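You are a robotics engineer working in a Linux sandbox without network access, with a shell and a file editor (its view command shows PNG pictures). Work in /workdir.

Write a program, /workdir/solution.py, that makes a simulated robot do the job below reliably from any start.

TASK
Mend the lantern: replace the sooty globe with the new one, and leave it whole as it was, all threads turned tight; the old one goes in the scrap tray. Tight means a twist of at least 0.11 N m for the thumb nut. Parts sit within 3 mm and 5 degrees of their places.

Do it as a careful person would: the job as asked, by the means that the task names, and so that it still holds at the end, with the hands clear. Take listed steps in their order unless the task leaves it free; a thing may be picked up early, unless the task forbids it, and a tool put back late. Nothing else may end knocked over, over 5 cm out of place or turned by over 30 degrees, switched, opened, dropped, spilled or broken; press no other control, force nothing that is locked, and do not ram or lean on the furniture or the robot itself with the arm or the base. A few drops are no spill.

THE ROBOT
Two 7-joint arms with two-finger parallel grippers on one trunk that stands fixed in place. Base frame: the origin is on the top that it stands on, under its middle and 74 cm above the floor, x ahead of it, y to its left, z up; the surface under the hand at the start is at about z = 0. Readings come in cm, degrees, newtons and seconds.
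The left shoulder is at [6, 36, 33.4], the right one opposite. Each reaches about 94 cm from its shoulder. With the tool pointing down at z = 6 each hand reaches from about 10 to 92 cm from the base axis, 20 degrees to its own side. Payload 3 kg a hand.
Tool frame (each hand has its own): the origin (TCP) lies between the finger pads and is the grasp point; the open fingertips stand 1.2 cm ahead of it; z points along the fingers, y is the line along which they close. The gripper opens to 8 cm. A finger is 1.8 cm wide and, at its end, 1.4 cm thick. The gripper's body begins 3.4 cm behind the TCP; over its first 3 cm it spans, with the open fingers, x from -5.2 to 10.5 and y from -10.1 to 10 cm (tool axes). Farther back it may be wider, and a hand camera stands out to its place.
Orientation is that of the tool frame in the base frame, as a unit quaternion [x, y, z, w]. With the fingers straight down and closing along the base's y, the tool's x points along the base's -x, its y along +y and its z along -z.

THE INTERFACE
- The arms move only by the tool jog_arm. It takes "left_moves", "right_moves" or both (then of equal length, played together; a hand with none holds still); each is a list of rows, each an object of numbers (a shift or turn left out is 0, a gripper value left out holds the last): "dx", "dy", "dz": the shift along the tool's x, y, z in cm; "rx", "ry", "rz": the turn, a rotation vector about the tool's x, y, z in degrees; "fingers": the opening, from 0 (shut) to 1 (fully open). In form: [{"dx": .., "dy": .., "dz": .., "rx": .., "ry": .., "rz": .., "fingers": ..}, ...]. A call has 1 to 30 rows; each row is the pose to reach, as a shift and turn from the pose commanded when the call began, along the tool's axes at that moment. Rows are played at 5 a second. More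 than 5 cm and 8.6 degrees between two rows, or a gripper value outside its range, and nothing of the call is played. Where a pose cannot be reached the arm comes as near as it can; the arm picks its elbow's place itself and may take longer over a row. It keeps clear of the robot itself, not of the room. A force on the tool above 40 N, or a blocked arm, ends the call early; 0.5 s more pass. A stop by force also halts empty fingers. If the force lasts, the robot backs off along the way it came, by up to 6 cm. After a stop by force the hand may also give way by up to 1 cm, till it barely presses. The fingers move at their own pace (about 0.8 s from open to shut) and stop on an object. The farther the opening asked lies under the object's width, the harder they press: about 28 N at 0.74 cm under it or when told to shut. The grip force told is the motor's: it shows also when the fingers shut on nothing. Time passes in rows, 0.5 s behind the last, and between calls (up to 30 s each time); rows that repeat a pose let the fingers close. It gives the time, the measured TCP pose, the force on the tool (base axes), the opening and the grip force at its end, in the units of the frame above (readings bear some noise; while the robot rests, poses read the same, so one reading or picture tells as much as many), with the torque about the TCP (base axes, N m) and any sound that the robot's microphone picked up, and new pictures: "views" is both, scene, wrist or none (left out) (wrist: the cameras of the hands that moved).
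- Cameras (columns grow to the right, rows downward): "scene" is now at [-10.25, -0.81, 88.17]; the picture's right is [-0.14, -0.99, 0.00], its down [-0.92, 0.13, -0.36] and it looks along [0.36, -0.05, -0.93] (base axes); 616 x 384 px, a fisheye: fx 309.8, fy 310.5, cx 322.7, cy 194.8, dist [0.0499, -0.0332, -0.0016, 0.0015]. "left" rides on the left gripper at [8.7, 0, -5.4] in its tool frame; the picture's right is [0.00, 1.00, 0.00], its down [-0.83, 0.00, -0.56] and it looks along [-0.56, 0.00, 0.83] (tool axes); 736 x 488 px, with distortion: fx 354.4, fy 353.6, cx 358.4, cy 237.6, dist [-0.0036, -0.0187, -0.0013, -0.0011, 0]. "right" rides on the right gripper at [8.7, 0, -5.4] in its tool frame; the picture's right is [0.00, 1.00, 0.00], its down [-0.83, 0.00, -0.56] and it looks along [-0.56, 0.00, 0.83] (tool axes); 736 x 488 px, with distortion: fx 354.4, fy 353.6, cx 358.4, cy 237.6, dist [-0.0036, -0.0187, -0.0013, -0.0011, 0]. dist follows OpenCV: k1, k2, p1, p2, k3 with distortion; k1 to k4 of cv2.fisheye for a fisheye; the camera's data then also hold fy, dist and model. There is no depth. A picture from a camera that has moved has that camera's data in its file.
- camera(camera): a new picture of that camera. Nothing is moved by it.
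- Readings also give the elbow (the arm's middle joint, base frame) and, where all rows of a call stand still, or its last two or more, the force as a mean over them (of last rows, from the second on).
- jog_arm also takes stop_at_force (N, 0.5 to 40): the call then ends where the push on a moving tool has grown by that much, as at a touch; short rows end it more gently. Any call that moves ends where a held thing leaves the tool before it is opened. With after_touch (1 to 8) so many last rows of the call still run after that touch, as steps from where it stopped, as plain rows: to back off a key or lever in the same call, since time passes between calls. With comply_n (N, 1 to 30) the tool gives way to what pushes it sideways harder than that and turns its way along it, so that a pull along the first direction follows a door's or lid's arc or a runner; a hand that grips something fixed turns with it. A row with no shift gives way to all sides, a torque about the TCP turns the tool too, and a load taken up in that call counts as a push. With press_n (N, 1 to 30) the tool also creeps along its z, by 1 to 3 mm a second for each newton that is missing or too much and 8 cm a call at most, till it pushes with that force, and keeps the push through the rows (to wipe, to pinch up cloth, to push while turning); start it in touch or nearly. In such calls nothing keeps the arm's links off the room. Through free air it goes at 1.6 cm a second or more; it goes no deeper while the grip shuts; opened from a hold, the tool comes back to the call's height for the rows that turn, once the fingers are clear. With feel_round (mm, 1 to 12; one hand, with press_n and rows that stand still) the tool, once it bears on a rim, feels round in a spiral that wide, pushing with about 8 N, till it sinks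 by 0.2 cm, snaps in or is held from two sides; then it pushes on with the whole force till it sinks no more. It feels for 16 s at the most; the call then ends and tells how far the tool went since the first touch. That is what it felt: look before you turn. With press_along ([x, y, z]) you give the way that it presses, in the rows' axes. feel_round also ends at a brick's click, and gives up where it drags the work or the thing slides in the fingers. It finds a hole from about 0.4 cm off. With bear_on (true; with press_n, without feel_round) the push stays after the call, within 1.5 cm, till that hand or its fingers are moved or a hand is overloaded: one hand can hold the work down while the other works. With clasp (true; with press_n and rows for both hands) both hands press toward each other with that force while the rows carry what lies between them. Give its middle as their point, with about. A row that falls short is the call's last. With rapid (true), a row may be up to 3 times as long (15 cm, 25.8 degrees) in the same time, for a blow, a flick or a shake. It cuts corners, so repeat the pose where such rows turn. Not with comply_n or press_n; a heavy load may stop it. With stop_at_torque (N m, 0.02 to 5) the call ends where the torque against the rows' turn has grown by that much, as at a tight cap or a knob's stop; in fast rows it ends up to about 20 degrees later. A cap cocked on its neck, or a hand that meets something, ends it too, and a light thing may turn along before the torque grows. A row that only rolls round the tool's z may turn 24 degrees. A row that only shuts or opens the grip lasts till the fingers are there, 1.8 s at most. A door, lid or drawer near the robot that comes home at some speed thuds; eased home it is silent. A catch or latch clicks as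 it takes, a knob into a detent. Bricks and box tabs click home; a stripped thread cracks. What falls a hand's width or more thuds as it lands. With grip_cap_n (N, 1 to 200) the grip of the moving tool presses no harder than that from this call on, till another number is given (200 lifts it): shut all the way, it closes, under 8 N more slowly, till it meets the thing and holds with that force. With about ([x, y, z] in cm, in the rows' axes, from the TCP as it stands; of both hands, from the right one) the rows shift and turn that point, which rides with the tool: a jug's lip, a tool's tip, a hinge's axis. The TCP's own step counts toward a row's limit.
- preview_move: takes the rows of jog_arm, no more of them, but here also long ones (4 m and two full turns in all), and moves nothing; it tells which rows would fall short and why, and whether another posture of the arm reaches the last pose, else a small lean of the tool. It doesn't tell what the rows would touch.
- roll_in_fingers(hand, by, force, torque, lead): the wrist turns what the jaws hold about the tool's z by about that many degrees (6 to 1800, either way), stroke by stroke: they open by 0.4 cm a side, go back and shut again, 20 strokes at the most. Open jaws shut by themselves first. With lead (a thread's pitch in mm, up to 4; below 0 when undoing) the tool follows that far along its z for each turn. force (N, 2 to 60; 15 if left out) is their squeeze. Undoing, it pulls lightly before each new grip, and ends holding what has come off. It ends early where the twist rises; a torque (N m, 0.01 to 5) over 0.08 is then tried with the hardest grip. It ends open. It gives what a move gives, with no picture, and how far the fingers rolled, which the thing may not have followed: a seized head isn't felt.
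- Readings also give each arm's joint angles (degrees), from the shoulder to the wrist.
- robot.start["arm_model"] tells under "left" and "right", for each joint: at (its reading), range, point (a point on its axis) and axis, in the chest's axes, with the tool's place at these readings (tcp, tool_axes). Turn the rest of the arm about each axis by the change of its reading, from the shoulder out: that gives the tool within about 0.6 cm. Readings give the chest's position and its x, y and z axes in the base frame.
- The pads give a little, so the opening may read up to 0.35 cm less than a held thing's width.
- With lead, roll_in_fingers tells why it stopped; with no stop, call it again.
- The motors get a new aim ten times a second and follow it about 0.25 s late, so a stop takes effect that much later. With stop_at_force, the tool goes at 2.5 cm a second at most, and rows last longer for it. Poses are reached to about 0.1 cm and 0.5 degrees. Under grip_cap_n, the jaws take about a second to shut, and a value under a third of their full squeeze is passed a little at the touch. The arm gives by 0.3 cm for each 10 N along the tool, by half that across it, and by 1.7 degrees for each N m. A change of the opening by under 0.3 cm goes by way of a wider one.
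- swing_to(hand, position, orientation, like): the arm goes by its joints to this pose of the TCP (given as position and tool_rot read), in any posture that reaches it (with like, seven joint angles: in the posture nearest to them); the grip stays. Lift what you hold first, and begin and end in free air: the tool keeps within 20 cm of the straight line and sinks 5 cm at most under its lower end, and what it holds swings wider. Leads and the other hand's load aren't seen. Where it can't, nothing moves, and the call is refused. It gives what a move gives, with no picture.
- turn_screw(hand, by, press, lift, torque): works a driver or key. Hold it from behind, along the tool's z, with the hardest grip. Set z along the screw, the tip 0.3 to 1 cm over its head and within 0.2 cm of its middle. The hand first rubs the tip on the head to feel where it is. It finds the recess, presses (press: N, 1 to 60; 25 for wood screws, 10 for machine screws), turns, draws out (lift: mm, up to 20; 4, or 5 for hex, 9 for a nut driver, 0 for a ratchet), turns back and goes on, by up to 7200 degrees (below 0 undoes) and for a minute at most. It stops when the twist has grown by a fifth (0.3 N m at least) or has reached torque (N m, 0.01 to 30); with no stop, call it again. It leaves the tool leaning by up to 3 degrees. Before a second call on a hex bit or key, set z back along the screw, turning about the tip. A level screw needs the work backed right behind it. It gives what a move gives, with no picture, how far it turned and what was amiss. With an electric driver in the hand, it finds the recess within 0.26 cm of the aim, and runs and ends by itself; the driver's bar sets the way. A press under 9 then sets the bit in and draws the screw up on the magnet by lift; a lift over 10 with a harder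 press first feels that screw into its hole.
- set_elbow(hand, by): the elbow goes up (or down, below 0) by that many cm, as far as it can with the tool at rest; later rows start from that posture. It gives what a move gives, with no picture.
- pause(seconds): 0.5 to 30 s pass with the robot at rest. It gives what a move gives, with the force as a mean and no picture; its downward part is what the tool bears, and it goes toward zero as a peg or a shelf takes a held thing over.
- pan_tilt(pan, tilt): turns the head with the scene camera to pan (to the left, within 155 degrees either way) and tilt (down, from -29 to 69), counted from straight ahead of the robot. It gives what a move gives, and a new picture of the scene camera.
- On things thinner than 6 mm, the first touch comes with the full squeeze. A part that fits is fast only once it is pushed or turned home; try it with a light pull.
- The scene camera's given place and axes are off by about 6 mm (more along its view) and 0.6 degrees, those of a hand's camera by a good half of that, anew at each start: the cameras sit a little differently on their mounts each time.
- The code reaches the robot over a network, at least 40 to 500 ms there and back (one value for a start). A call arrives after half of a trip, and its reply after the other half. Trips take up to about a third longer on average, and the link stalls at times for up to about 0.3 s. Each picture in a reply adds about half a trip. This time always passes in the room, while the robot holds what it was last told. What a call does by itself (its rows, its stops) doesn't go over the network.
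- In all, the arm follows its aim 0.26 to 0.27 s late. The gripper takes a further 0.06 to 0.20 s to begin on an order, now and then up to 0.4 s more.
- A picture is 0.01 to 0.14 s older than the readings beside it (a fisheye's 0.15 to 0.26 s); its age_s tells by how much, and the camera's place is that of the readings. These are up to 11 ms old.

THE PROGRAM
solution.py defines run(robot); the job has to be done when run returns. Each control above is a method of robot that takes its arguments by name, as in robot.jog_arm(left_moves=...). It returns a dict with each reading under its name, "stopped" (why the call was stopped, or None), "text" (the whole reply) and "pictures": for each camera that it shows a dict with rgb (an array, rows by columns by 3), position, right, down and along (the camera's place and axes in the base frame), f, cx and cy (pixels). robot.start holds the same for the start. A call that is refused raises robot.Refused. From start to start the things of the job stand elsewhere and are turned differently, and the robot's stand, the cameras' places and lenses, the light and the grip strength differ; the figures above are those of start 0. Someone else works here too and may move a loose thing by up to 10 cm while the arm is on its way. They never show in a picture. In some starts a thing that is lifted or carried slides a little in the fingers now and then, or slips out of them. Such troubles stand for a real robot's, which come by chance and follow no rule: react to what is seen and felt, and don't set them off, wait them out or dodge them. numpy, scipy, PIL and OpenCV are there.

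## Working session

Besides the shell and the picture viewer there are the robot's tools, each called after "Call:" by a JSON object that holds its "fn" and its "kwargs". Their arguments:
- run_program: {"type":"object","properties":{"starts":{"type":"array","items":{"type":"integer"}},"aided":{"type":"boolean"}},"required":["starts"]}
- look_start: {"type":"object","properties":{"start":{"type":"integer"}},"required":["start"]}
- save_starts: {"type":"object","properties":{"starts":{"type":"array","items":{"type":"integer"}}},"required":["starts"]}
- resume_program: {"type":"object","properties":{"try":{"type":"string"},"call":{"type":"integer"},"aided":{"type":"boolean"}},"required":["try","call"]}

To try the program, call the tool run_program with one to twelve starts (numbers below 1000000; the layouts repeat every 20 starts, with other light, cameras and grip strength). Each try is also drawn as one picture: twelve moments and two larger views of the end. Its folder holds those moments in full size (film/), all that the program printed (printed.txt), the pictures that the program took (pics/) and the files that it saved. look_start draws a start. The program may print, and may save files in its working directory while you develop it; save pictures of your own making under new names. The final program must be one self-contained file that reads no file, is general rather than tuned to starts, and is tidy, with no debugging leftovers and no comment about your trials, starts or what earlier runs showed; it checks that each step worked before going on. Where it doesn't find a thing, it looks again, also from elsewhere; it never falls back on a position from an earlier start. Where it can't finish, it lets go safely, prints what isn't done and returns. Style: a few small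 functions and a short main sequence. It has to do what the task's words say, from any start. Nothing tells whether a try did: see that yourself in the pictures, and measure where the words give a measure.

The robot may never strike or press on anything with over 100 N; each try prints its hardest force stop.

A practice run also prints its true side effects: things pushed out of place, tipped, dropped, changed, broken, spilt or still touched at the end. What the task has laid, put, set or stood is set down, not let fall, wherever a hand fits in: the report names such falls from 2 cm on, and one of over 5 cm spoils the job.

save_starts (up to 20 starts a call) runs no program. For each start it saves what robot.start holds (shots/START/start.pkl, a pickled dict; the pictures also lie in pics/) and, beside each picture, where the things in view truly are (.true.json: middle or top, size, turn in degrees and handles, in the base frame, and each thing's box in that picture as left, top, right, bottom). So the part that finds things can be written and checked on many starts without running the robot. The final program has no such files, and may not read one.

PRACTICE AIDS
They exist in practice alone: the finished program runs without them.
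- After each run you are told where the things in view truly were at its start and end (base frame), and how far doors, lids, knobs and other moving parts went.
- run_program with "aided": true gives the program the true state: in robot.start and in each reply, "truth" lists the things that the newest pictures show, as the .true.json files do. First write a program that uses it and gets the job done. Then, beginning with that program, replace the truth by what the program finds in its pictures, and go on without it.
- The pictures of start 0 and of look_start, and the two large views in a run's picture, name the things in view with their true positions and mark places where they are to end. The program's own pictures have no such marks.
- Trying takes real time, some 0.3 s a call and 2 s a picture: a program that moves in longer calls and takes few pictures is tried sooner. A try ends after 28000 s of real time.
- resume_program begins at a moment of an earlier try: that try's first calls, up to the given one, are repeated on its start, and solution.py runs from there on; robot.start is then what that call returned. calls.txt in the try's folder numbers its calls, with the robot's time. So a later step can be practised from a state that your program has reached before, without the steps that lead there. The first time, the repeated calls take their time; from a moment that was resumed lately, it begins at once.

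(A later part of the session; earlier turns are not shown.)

```bash
cd /workdir; ls dev runs | head -80; cat dev/build.sh; wc -l dev/*.py; cat dev/p1_see.py dev/p2_plan.py
```

```text
dev:
a1.py
base.py
build.sh
camutil.py
core.py
e1.py
kin.py
mont.py
ovl.py
p1_see.py
p2_plan.py
p3_arm.py
p4_bench.py
p5_job.py
see0.py
t_mast.py
t_overlay.py
t_plan.py
t_plan2.py
t_shape.py
t_sight9.py
t_survey.py
tail.py
x1.py
x2.py

runs:
002_start0
003_start0
004_start0
005_start0
006_start0
007_start0
008_start0
009_start0
010_start0
011_start0
012_start0
012_start14
012_start5
013_start14
014_start14
015_start1
015_start12
015_start2
015_start3
015_start4
015_start6
015_start7
015_start8
016_start4
017_start6
018_start10
018_start11
018_start13
018_start15
018_start16
018_start17
018_start18
018_start19
018_start23
018_start32
018_start6
018_start9
#!/bin/bash
cd /workdir
cat dev/p1_see.py dev/p2_plan.py dev/p3_arm.py dev/p4_bench.py dev/p5_job.py > dev/core.py
if [ "$1" = final ]; then cp dev/core.py solution.py; else cat dev/core.py dev/tail.py > solution.py; fi
python3 -c "import ast;ast.parse(open('solution.py').read())"; wc -l dev/core.py
   423 dev/a1.py
    47 dev/base.py
    19 dev/camutil.py
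   965 dev/core.py
    23 dev/e1.py
   119 dev/kin.py
    13 dev/mont.py
    17 dev/ovl.py
   189 dev/p1_see.py
   114 dev/p2_plan.py
   128 dev/p3_arm.py
   119 dev/p4_bench.py
   415 dev/p5_job.py
    71 dev/see0.py
    11 dev/t_mast.py
    19 dev/t_overlay.py
    21 dev/t_plan.py
    37 dev/t_plan2.py
    57 dev/t_shape.py
    33 dev/t_sight9.py
    24 dev/t_survey.py
    88 dev/tail.py
    33 dev/x1.py
    25 dev/x2.py
  3010 total
"""Mend the lantern: swap its sooty globe for the new one and screw it together again.

Lengths are in cm, angles in degrees, forces in N. The pose of a round thing is
[x, y, height of its foot, tilt about x, tilt about y] in the base frame.
"""
from collections import namedtuple

import cv2
import numpy as np
from scipy.linalg import block_diag
from scipy.ndimage import gaussian_filter1d, map_coordinates
from scipy.spatial.transform import Rotation

UP = np.array([0.0, 0.0, 1.0])

# Weights on log RGB; across a real edge of that colour the weighted sum steps by more than 1.
YELLOW, RED, DARK, PALE = np.float32([(0, 2.5, -2.5), (5, -5, 0), (-1, -1, -1), (-8, 0, 8)])

# A contour is the outline of coaxial circles (radius, height); only the sharp circles are fitted.
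Contour = namedtuple("Contour", "circles colour count sharp")
SHAPES = {
    "lantern": [Contour([(5.45, 0.2), (5.29, 3.7), (5.12, 4.53), (4.96, 5.08)], YELLOW, 96, (1, 2, 3))],
    "nut": [Contour([(1.26, 0.5), (1.28, 1.41), (1.2, 1.53)], YELLOW, 48, (0, 1, 2)),
            Contour([(0.324, 1.53)], DARK, 16, (0,))],
    "hood": [Contour([(3.67, 0.14), (1.5, 3.24)], RED, 72, (0, 1)), Contour([(0.342, 3.24)], DARK, 16, (0,))],
    "sooty globe": [Contour([(2.79, 0), (2.78, 6.2)], DARK + PALE / 2, 72, (1,))],
    "new globe": [Contour([(2.79, 0), (2.78, 6.2)], PALE, 72, (0, 1)), Contour([(2.52, 0)], -PALE, 36, (0,))],
}
# Flat things: corners of the face that is looked for, its colour, and the headings that it may have.
Panel = namedtuple("Panel", "corners colour headings step")
PANELS = {
    "tray": Panel([(-6.5, -5.5, 3), (6.5, -5.5, 3), (6.5, 5.5, 3), (-6.5, 5.5, 3)], RED, range(0, 180, 10), 1.0),
    "leaflet": Panel([(-21, -9.6, 0.3), (21, -9.6, 0.3), (21, 4, 26.4), (-21, 4, 26.4)], PALE, range(-140, -39, 4), 1.5),
}


def turn(axis, degrees):
    return Rotation.from_rotvec(np.multiply.outer(np.radians(degrees), axis)).as_matrix()


def spin_between(axes, other):
    return Rotation.from_matrix(axes.T @ other).as_rotvec(degrees=True)


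def at(xy, z):
    return np.array([xy[0], xy[1], z], float)


def tilt_of(pose):
    return turn([pose[3], pose[4], 0], 1.0)


def grid(centre, radius, step):
    offsets = np.arange(-round(radius / step), round(radius / step) + 1) * step
    x, y = np.meshgrid(centre[0] + offsets, centre[1] + offsets)
    return np.stack([x.ravel(), y.ravel(), np.full(x.size, centre[2])], 1)


# ---------------------------------------------------------------- seeing

class View:
    """A picture with its lens and its camera's pose, corrected by the error of the camera's mount."""

    def __init__(self, picture, mount=np.zeros(6)):
        self.picture = picture
        self.rgb = picture["rgb"].astype(np.float32)
        self.tone = np.log(cv2.GaussianBlur(self.rgb, (0, 0), 0.8) + 8)
        axes = np.array([picture[key] for key in ("right", "down", "along")]).T
        self.given = np.array(picture["position"], float), Rotation.from_matrix(axes).as_matrix()
        self.correct(mount)

    def correct(self, mount):
        position, axes = self.given
        self.mount, self.eye, self.axes = mount, position + axes @ mount[:3], axes @ turn(mount[3:], 1.0)

    def project(self, points):
        x, y, z = np.moveaxis((points - self.eye) @ self.axes, -1, 0)
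        lens, k = self.picture, self.picture["dist"]
        if lens["model"] == "fisheye":
            r = np.hypot(x, y) + 1e-9
            a = np.arctan2(r, z)
            gain = a * np.polyval([k[3], k[2], k[1], k[0], 1], a * a) / r
            u, v = x * gain, y * gain
        else:
            x, y = x / np.maximum(z, 0.1), y / np.maximum(z, 0.1)
            r2 = np.minimum(x * x + y * y, 2)
            gain = np.polyval([k[4], k[1], k[0], 1], r2)
            u = x * gain + 2 * k[2] * x * y + k[3] * (r2 + 2 * x * x)
            v = y * gain + 2 * k[3] * x * y + k[2] * (r2 + 2 * y * y)
        return np.stack([lens["cx"] + lens["f"] * u, lens["cy"] + lens["fy"] * v], -1)

    def shade(self, points, colour):
        return sample(self.tone @ colour, self.project(points))


def sample(image, pixels):
    return map_coordinates(image, [pixels[..., 1], pixels[..., 0]], order=1, cval=np.nan)


def outline(circles, eye, count):
    """Points where the line of sight from eye grazes the circles, their outward directions and circles."""
    angle = np.arange(count) * 2 * np.pi / count
    out = np.stack([np.cos(angle), np.sin(angle), 0 * angle], 1)
    radius, height = np.array(circles, float).T
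    circle = ((radius - (eye @ out.T)[..., None]) / (eye[..., 2, None, None] - height)).argmax(-1)
    return out * radius[circle][..., None] + height[circle][..., None] * UP, out, circle


def contrast(view, points, out, colour, width):
    """How well a rim of that colour shows at the points, from about 0 to 1."""
    inside = np.fmax(view.shade(points - 0.3 * width * out, colour), view.shade(points - width * out, colour))
    step = inside - view.shade(points + width * out, colour)
    return np.nan_to_num(np.clip(step / 2, -0.5, 1)).mean(-1)


def scan_round(view, name, places, width):
    contour = SHAPES[name][0]
    points, out, _ = outline(contour.circles, view.eye - places, 24)
    return contrast(view, places[:, None] + points, out, contour.colour, width)


def scan_panel(view, name, places):
    """The best score of a flat thing at each place, and its heading there."""
    panel = PANELS[name]
    corners = np.array(panel.corners, float)
    sides = np.roll(corners, -1, 0) - corners
    points = (corners + sides * np.linspace(0.1, 0.9, 5)[:, None, None]).reshape(-1, 3)
    out = np.tile(-np.roll(sides / np.linalg.norm(sides, axis=1, keepdims=True), -1, 0), (5, 1))
    scores = np.array([contrast(view, places[:, None] + points @ spin.T, out @ spin.T, panel.colour, panel.step)
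                       for spin in turn(UP, panel.headings)])
    return scores.max(0), np.array(panel.headings)[scores.argmax(0)]


def find_edges(view, contour, pose, reach):
    """Points of the contour, with the normal and the pixel of the edge that shows within reach of each."""
    tilt = tilt_of(pose)
    points, out, circle = outline(contour.circles, (view.eye - pose[:3]) @ tilt, contour.count)
    pixels, ahead, outside = [view.project((points + 0.01 * d) @ tilt.T + pose[:3]) for d in (0, np.cross(UP, out), out)]
    normals = (ahead - pixels)[:, ::-1] * [1, -1]
    normals *= np.sign((normals * (outside - pixels)).sum(1, keepdims=True)) / np.linalg.norm(normals, axis=1, keepdims=True)
    offsets = np.arange(-reach - 2.5, reach + 2.6, 0.5)
    lines = pixels[:, None] + offsets[:, None] * normals[:, None]
    colours = np.array([sample(view.rgb[..., c], lines) for c in range(3)])
    slope = np.nan_to_num(np.linalg.norm(gaussian_filter1d(colours, 1.5, order=1), axis=0))
    shade = sample(view.tone @ contour.colour, lines)
    step, middle = shade[:, :-10] - shade[:, 10:], slope[:, 5:-5]
    peak = (middle >= slope[:, 4:-6]) & (middle > slope[:, 6:-4]) & (step > 1)
    merit = np.where(peak, np.sqrt(middle) * np.minimum(step, 3) / (1 + (offsets[5:-5] / reach) ** 2), 0)
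    best = merit.argmax(1) + 5
    before, top, after = [slope[np.arange(len(best)), best + k] for k in (-1, 0, 1)]
    offset = offsets[best] + 0.25 * (before - after) / np.minimum(before - 2 * top + after, -1e-6)
    found = (merit.max(1) > 0) & np.isin(circle, contour.sharp)
    return points[found], normals[found], (pixels + offset[:, None] * normals)[found]


def fit(views, things, reaches=(6, 4, 2.5), mount_spread=0.0):
    """Fit things, each (name, guess of its pose, matrix whose columns are that guess's spreads), to their edges.

    With a mount_spread the camera's mount is fitted too. Gives the poses and the share of each outline seen.
    """
    guess = np.concatenate([views[0].mount] + [pose for _, pose, _ in things])
    spread = block_diag(mount_spread * np.eye(6), *[spread for _, _, spread in things])
    spread = spread[:, spread.any(0)]
    change, unit = np.zeros(spread.shape[1]), np.eye(spread.shape[1])

    def apply(change):
        state = guess + spread @ change
        for view in views:
            view.correct(state[:6])
        return state[6:].reshape(-1, 5)

    def misses(change):
        poses = apply(change)
        return np.concatenate([((view.project(points @ tilt_of(poses[k]).T + poses[k, :3]) - pixels) * normals).sum(1)
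                               for view, k, (points, normals, pixels) in edges])

    for reach in reaches:
        poses = apply(change)
        edges = [(view, k, find_edges(view, contour, poses[k], reach))
                 for view in views for k, thing in enumerate(things) for contour in SHAPES[thing[0]]]
        miss = misses(change)
        jacobian = np.array([(misses(change + 1e-3 * column) - miss) / 1e-3 for column in unit])
        for scale in np.geomspace(reach / 2, reach / 5, 6):
            weighted = jacobian / (scale**2 + miss**2) * scale
            change = change - np.linalg.solve(weighted @ jacobian.T + unit, weighted @ miss + change)
            miss = misses(change)
    owners = np.concatenate([np.full(len(found[0]), k) for _, k, found in edges])
    counts = [len(views) * sum(contour.count for contour in SHAPES[name]) for name, _, _ in things]
    return apply(change), np.bincount(owners[np.abs(miss) < 1], minlength=len(things)) / counts


# ---------------------------------------------------------------- room for the arms

TRAVEL = 36.0
PARKED = np.array([-130.0, 10, 50, 90, 0, 80, 0])
# Balls (x, y, z, radius in the tool frame) that cover the hand, its camera and, last, the fingers.
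HAND = np.array(
    [(0, y, z, r) for y in (-7.6, -5, -2.5, 0, 2.5, 5, 7.6) for z, r in ((-5.6, 2.4), (-8.0, 2.8))]
    + [(9.8, 0, -7.2, 2.5), (6.5, 0, -8.7, 1.3), (-4.0, 0, -6.3, 2.0), (-4.0, 0, -8.5, 2.0)]
    + [(0, y, -12.5, 3.0) for y in (-6.5, 6.5)] + [(0, 0, z, 4.8) for z in (-14, -19, -24)]
    + [(0, y, -2.0, 1.4) for y in (-5.3, 5.3)])


def post(xy, radius, top):
    return xy[0], xy[1], 0.0, 0.0, 0.0, radius, -10.0, top


def block(xy, heading, half, top, bottom=-10.0):
    return xy[0], xy[1], np.radians(heading), half[0], half[1], 0.0, bottom, top


MAST = [post((0, 0), 5.3, 9), block((-2, 0), 0, (9.4, 3), 11, 9), post((-1.5, 0), 3.5, 25), post((-6, 0), 5, 55)]
FIXED = MAST + [solid for y in (-36, 36) for solid in (post((6, y), 6.3, 27), post((6, y), 7.5, 9), block((-1, y), 0, (9, 9.5), 7))]


def distance(points, solids):
    x, y, heading, half_x, half_y, radius, bottom, top = np.array(solids).T
    dx, dy, z = points[..., :1] - x, points[..., 1:2] - y, points[..., 2:]
    u = np.abs(dx * np.cos(heading) + dy * np.sin(heading)) - half_x
    v = np.abs(dy * np.cos(heading) - dx * np.sin(heading)) - half_y
    flat = np.hypot(np.maximum(u, 0), np.maximum(v, 0)) - radius
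    return np.hypot(np.maximum(flat, 0), np.maximum(np.maximum(z - top, bottom - z), 0)).min(-1)


def tool_axes(heading, lean=0.0):
    """The fingers point down, or lean by that much with the camera on top; they close level."""
    return turn(UP, heading) @ np.diag([-1.0, 1.0, -1.0]) @ turn([0, 1.0, 0], lean)


class Chain:
    """The kinematics of one arm, for many sets of joint angles at once."""

    def __init__(self, model, chest):
        self.zero = np.array(model["at"])
        self.low, self.high = np.array(model["range"]).T
        self.points = np.array(model["point"]) + chest
        self.axes = np.array(model["axis"]) / np.linalg.norm(model["axis"], axis=1, keepdims=True)
        self.tcp = np.array(model["tcp"]) + chest
        self.tool = Rotation.from_matrix(np.array(model["tool_axes"]).T).as_matrix()
        self.side = np.sign(self.points[0, 1])
        self.other_arm = self.balls(PARKED[None])[0][0, :7] * [1, -1, 1]

    def forward(self, q):
        rot, shift = np.tile(np.eye(3), (len(q), 1, 1)), np.zeros((len(q), 3))
        points, axes = [], []
        for j in range(7):
            points.append(rot @ self.points[j] + shift)
            axes.append(rot @ self.axes[j])
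            rot = rot @ turn(self.axes[j], q[:, j] - self.zero[j])
            shift = points[-1] - rot @ self.points[j]
        return rot @ self.tcp + shift, rot @ self.tool, np.stack(points, 1), np.stack(axes, 1)

    def solve(self, q, position, axes, rounds):
        for _ in range(rounds):
            tcp, rot, points, joints = self.forward(q)
            error = np.hstack([(position - tcp) / 30, Rotation.from_matrix(axes @ rot.transpose(0, 2, 1)).as_rotvec()])
            jacobian = np.concatenate([np.cross(joints, tcp[:, None] - points) / 30, joints], 2)
            damped = jacobian.transpose(0, 2, 1) @ jacobian + 1e-3 * np.eye(6)
            step = np.degrees(jacobian @ np.linalg.solve(damped, error[..., None]))[..., 0]
            q = np.clip(q + step / np.maximum(1, np.abs(step).max(1, keepdims=True) / 25), self.low, self.high)
        return q, np.linalg.norm(error, axis=1) < 0.005

    def balls(self, q):
        """Centres and radii of balls that cover the upper arm (7), the forearm (9) and the hand."""
        tcp, rot, p, a = self.forward(q)
        forearm, out = -self.side * a[:, 4], -self.side * a[:, 5]
        links = [(p[:, 1] + k * a[:, 1], 6.0) for k in (-7, 7)]
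        links += [(p[:, 1] + k * (p[:, 2] - p[:, 1]), 6.0) for k in (0.3, 0.55, 0.8)]
        links += [(p[:, 3] + k * a[:, 3], 5.7) for k in (-6, 6)]
        links += [(p[:, 4] - k * forearm, 5.7) for k in (33, 27, 21)]
        links += [(p[:, 4] - k * forearm + 8 * out, 4.5) for k in (16, 11, 5.5, 0)]
        links += [(p[:, 4] + k * out, 5.2) for k in (0, 5)]
        hand = tcp[:, None] + HAND[:, :3] @ rot.transpose(0, 2, 1)
        return np.hstack([np.stack([c for c, _ in links], 1), hand]), np.r_[[r for _, r in links], HAND[:, 3]]

    def clearance(self, q, solids):
        centres, radii = self.balls(q)
        to_things = distance(centres[:, 7:], solids + FIXED) - radii[7:]
        to_table = centres[:, 7:-2, 2] - radii[7:-2] + 2
        to_itself = np.linalg.norm(centres[:, 14:, None] - centres[:, None, :4], axis=3) - radii[14:, None] - radii[:4]
        to_other = np.linalg.norm(centres[:, 7:, None] - self.other_arm, axis=3) - radii[7:, None] - 9
        return np.min([to_things.min(1), to_table.min(1), to_itself.min((1, 2)), to_other.min((1, 2))], 0)

    def postures(self, station, lean, solids, spin=False):
        """Ways to come straight down to the station, the roomiest first: (room, tool axes, joints at the top).

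        With spin the wrist must have room for a whole turn.
        """
        bearing = np.degrees(np.arctan2(station[1] - self.points[0, 1], station[0] - self.points[0, 0]))
        rolls = np.arange(-60.0, -20, 10) if spin else np.arange(-220.0, 135, 10)
        swivel, roll = [g.ravel() for g in np.meshgrid([0, -30, 30, -70, 70], rolls)]
        q = np.tile([0.0, 15, 0, 115, 0, 50, 0], (len(roll), 1))
        q[:, 0], q[:, 2], q[:, 6] = swivel - self.side * bearing, -swivel, roll
        axes, room = tool_axes(bearing + self.side * roll, lean), np.full(len(q), 6.0)
        for k, z in enumerate(np.linspace(station[2], TRAVEL, int((TRAVEL - station[2]) / 4) + 2)):
            q, solved = self.solve(q, at(station, z), axes, 5 if k else 26)
            margin = np.minimum(q - self.low, self.high - q)
            margin[:, 3] = 2 * np.minimum(margin[:, 3], q[:, 3] - 30)
            room = np.where(solved, np.minimum(room, margin.min(1) / 4), -10)
            for extra in range(0, 360 if spin else 1, 45):
                room = np.minimum(room, self.clearance(q + extra * np.eye(7)[6], solids))
        room -= (np.abs(q[:, 2]) + np.abs(q[:, 4]) + np.abs(q[:, 6] + 45) / 4) / 200
        return [(room[i], axes[i], q[i]) for i in np.argsort(-room)[:12]]
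```

```bash
cd /workdir; cat dev/p3_arm.py dev/p4_bench.py
```

```text
# ---------------------------------------------------------------- the arms

# seat: height of the foot on the lantern; catch: height at which it can hang up on its way there;
# grip: height of the TCP over the foot; opening, squeeze and width are those of the fingers.
Part = namedtuple("Part", "radius height seat catch grip opening squeeze width leans")
PARTS = {
    "nut": Part(1.3, 1.53, 19.3, 20.7, 1.8, 4.6, 200, 2.52, (0,)),
    "hood": Part(3.7, 3.24, 16.1, 19.85, 3.1, 5.5, 20, 3.12, (0,)),
    "sooty globe": Part(2.8, 6.2, 10.4, 11.3, 5.2, 8.0, 15, 5.5, (45, 58)),
    "new globe": Part(2.8, 6.2, 10.4, 11.3, 5.2, 8.0, 15, 5.5, (45, 58)),
}

GIVE = 0.04


class Setback(Exception):
    """A step went wrong and may be tried again."""


class Arm:
    """One arm: its readings, its camera, the part that it holds (load) and the pose last commanded (aim).

    The aim is reckoned from the moves and, in free air, drawn a little toward the readings so that it can't drift.
    """

    def __init__(self, robot, name):
        self.robot, self.name = robot, name
        self.chain = Chain(robot.start["arm_model"][name], np.array(robot.start["chest position"]))
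        self.mount, self.load, self.lean = np.zeros(6), None, 0
        self.read(robot.start)
        self.aim = self.position, self.axes

    def read(self, reply):
        self.position, quaternion, self.force, self.moment, self.joints, self.width = [
            np.array(reply[f"{self.name}_{key}"], float)
            for key in ("position", "tool_rot", "force", "moment", "joint angles", "width")]
        self.axes, self.parked = Rotation.from_quat(quaternion).as_matrix(), False
        self.stopped = bool(reply["stopped"])

    def check_load(self):
        if self.load and self.width < PARTS[self.load].width - 0.6:
            name, self.load = self.load, None
            raise Setback(f"the {name} is no longer between the fingers")

    def view(self):
        return View(self.robot.camera(camera=self.name)["pictures"][self.name], self.mount)

    def jog(self, moves, fingers=None, **options):
        """Play rows of (shift, turn) along the tool's axes; tells whether the last one was reached."""
        rows = [dict(zip(("dx", "dy", "dz", "rx", "ry", "rz"), map(float, move))) for move in moves]
        if fingers is not None:
            rows[0]["fingers"] = fingers / 8
        reply = self.robot.jog_arm(**{f"{self.name}_moves": rows}, **options)
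        self.read(reply)
        arrived = not self.stopped and "out of reach" not in reply["text"]
        position, axes = self.aim[0] + self.aim[1] @ moves[-1][:3], self.aim[1] @ turn(moves[-1][3:], 1.0)
        share = 1.0 if not arrived else 0.3 if np.any(moves) and abs(self.force[2]) < 2.5 else 0.0
        self.aim = position + share * (self.position - position), axes @ turn(spin_between(axes, self.axes), share)
        self.check_load()
        return arrived

    def glide(self, position, axes=None, step=3.0, **options):
        """Go straight to a pose, by so many cm a row."""
        axes = self.aim[1] if axes is None else axes
        while True:
            shift = self.aim[1].T @ (position - self.aim[0])
            spin = spin_between(self.aim[1], axes)
            count = int(max(np.linalg.norm(shift) / step, np.linalg.norm(spin) / 7)) + 1
            shares = np.minimum(np.arange(1, count + 2) / count, 1)
            arrived = self.jog(np.outer(shares[:30], np.r_[shift, spin]), **options)
            if not arrived or count < 30:
                return arrived

    def move(self, position, axes=None, **options):
        if not self.glide(position, axes, **options):
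            raise Setback(f"the {self.name} hand was stopped on its way")

    def roll(self, degrees, step=22.0, **options):
        count = int(abs(degrees) / step) + 1
        shares = np.minimum(np.arange(1, count + 2) / count, 1)
        return self.jog(np.outer(shares, [0, 0, 0, 0, 0, degrees]), **options)

    def bear_down(self, force):
        """Press on what the fingers grip with about that force, by the give of the arm."""
        for _ in range(2):
            if abs(force - self.force[2]) > 2.5:
                self.jog(np.outer([0.5, 1, 1], [0, 0, GIVE * (force - self.force[2]), 0, 0, 0]))

    def roll_room(self, way):
        """How far the wrist may still roll clockwise (way 1) or back (way -1), seen from behind."""
        limit = self.chain.high[6] if way * self.chain.side < 0 else self.chain.low[6]
        return max(abs(limit - self.joints[6]) - 20, 0)

    def open(self, width):
        self.load = None
        self.jog(np.zeros((1, 6)), fingers=width)

    def close_on(self, name):
        self.jog(np.zeros((2, 6)), fingers=0, grip_cap_n=PARTS[name].squeeze)
        if abs(self.width - PARTS[name].width) > 0.4:
            raise Setback(f"the fingers closed to {self.width:.1f} cm, not on the {name}")

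    def rise(self):
        if self.position[2] < TRAVEL - 2:
            self.glide(at(self.aim[0], TRAVEL))

    def swing(self, position, axes, joints):
        try:
            self.read(self.robot.swing_to(hand=self.name, position=position.tolist(), like=joints.tolist(),
                                          orientation=Rotation.from_matrix(axes).as_quat().tolist()))
        except self.robot.Refused:
            return False
        self.aim = (self.position, self.axes) if self.stopped else (position, axes)
        self.check_load()
        return not self.stopped

    def can_sink(self, depth):
        shifts = np.outer(np.linspace(0.1, 1, 10), self.aim[1].T @ (-depth * UP))
        rows = [dict(zip(("dx", "dy", "dz"), map(float, shift))) for shift in shifts]
        return self.robot.preview_move(**{f"{self.name}_moves": rows})["text"].startswith("every row")

    def park(self):
        if not self.parked:
            self.rise()
            position, axes = self.chain.forward(PARKED[None])[:2]
            self.parked = self.swing(position[0], axes[0], PARKED)


# ---------------------------------------------------------------- what is where

LEAST_SCORE = {"leaflet": 0.4, "tray": 0.45, "lantern": 0.22, "nut": 0.55, "hood": 0.35, "sooty globe": 0.5, "new globe": 0.5}
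LEAST_SEEN = {"lantern": 0.1, "nut": 0.4, "hood": 0.3, "sooty globe": 0.22, "new globe": 0.3}
STANDING, SEATED = np.diag([1.0, 1.0, 0, 0, 0]), np.diag([0.5, 0.5, 0.3, 0, 0])
TRAY_FLOOR = 0.4


def upright(place):
    return np.r_[place, 0.0, 0.0]


def pinpoint(view, name, places, spread):
    """The exact pose of a round thing that is at one of the close-set places, and the share of it that is seen."""
    guess = upright(places[scan_round(view, name, places, 0.2).argmax()])
    poses, seen = fit([view], [(name, guess, spread)])
    return poses[0], seen[0]


class Bench:
    """The places (middles of the feet) of the things as last seen. A thing that is held or lost has none."""

    def __init__(self, robot):
        self.robot, self.arms = robot, [Arm(robot, "left"), Arm(robot, "right")]
        self.place, self.heading, self.overview = {}, {}, None

    def mounted(self):
        return [name for name in PARTS if name in self.place and self.place[name][2] > 5]

    def in_tray(self, place):
        inner = block(self.place["tray"], self.heading["tray"], (4.2, 3.2), 3) if "tray" in self.place else None
        return bool(inner) and distance(place, [inner]) == 0

    def note(self, name, place):
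        self.place[name] = place
        if name == "lantern":
            self.place.update({part: at(place, self.place[part][2]) for part in self.mounted()})

    def solids_of(self, name):
        place = self.place.get(name)
        if place is None:
            return []
        if name == "lantern":
            return [post(place, 5.5, 7.5), post(place, 3.4, 11.5), post(place, 1, 20.8)]
        if name == "tray":
            return [block(place, self.heading[name], (6.5, 5.5), 3)]
        if name == "leaflet":
            back = turn(UP, self.heading[name])[:, 1]
            return [block(place + back * k / 4, self.heading[name], (21, 9.7 - k / 4), 9 + k) for k in (0, 9, 18)]
        return [post(place, PARTS[name].radius, place[2] + PARTS[name].height)]

    def solids(self, target=None):
        """What a hand must keep clear of on its way to the target; of the lantern as a target, the canister."""
        if target == "lantern" or target in self.mounted():
            others = set(self.place) - {"lantern", *self.mounted()}
            return self.solids_of("lantern")[:1] + [solid for name in others for solid in self.solids_of(name)]
        return [solid for name in self.place if name != target for solid in self.solids_of(name)]

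    def room(self, arm, target, station, lean, spin=False):
        return arm.chain.postures(station, lean, self.solids(target), spin)[0][0]

    def hidden(self, view, name, points):
        """Whether something else stands between the camera and each point."""
        screens = {"leaflet": [], "lantern": ["leaflet"]}.get(name, ["leaflet", "lantern", *self.mounted()])
        solids = FIXED + [solid for screen in screens for solid in self.solids_of(screen)]
        shares = np.minimum(np.arange(0, 26, 2.0)[:, None] / (view.eye[2] - points[:, None, 2:]), 1)
        return distance(points[:, None] + (view.eye - points)[:, None] * shares, solids).min(1) <= 0

    def candidates(self, view, name, step):
        """Places to look at: round the thing's last place or, if it has none, all over the table."""
        seats = np.zeros((0, 3))
        if name in PARTS and "lantern" in self.place and view.mount.any():
            seats = at(self.place["lantern"], PARTS[name].seat) + np.outer(np.arange(7 if name == "nut" else 1), 0.1 * UP)
        if name in self.mounted():
            return seats
        places = grid(at(self.place[name], 0), 14, step) if name in self.place else grid((40, 0, 0), 45, step)
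        places = places[~self.hidden(view, name, places + UP * (PARTS[name].height if name in PARTS else 3))]
        return places if name in self.place else np.vstack([places, seats])

    def sight(self, view, name):
        """Look for a thing in a view and note its place; tells whether it shows."""
        step = PANELS[name].step if name in PANELS else 0.35 if name == "nut" else 0.6
        places = self.candidates(view, name, step)
        if len(places) == 0:
            return False
        scores, headings = scan_panel(view, name, places) if name in PANELS else (scan_round(view, name, places, step), None)
        best = scores.argmax()
        place = places[best]
        if scores[best] < LEAST_SCORE[name]:
            return False
        if name in PANELS:
            self.heading[name] = headings[best]
        elif view.mount.any():
            if place[2] > 5:
                pose, seen = pinpoint(view, name, grid(place, 0.1, 0.1), SEATED)
            else:
                floor = TRAY_FLOOR if name in PARTS and self.in_tray(place) else 0
                pose, seen = pinpoint(view, name, grid(at(place, floor), 1.2, 0.1), STANDING)
            if seen < LEAST_SEEN[name]:
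                return False
            place = pose[:3]
        self.note(name, place)
        return True

    def observe(self, arm, name):
        """Make sure with a hand's camera that a thing is about where it was, and note its exact place."""
        view = arm.view()
        for thing in ["lantern"] * (name in self.mounted()) + [name]:
            if not self.sight(view, thing):
                del self.place[thing]
                raise Setback(f"the {thing} isn't where it was")
        return view

    def is_bare_table(self, spot):
        """Whether the overview shows the table's own colour all round the spot."""
        table = np.nanmedian(self.overview.shade(grid((30, 5, 0), 20, 2), PALE))
        return (np.abs(self.overview.shade(grid(spot, 5, 2.5), PALE) - table) < 1.3).all()
```

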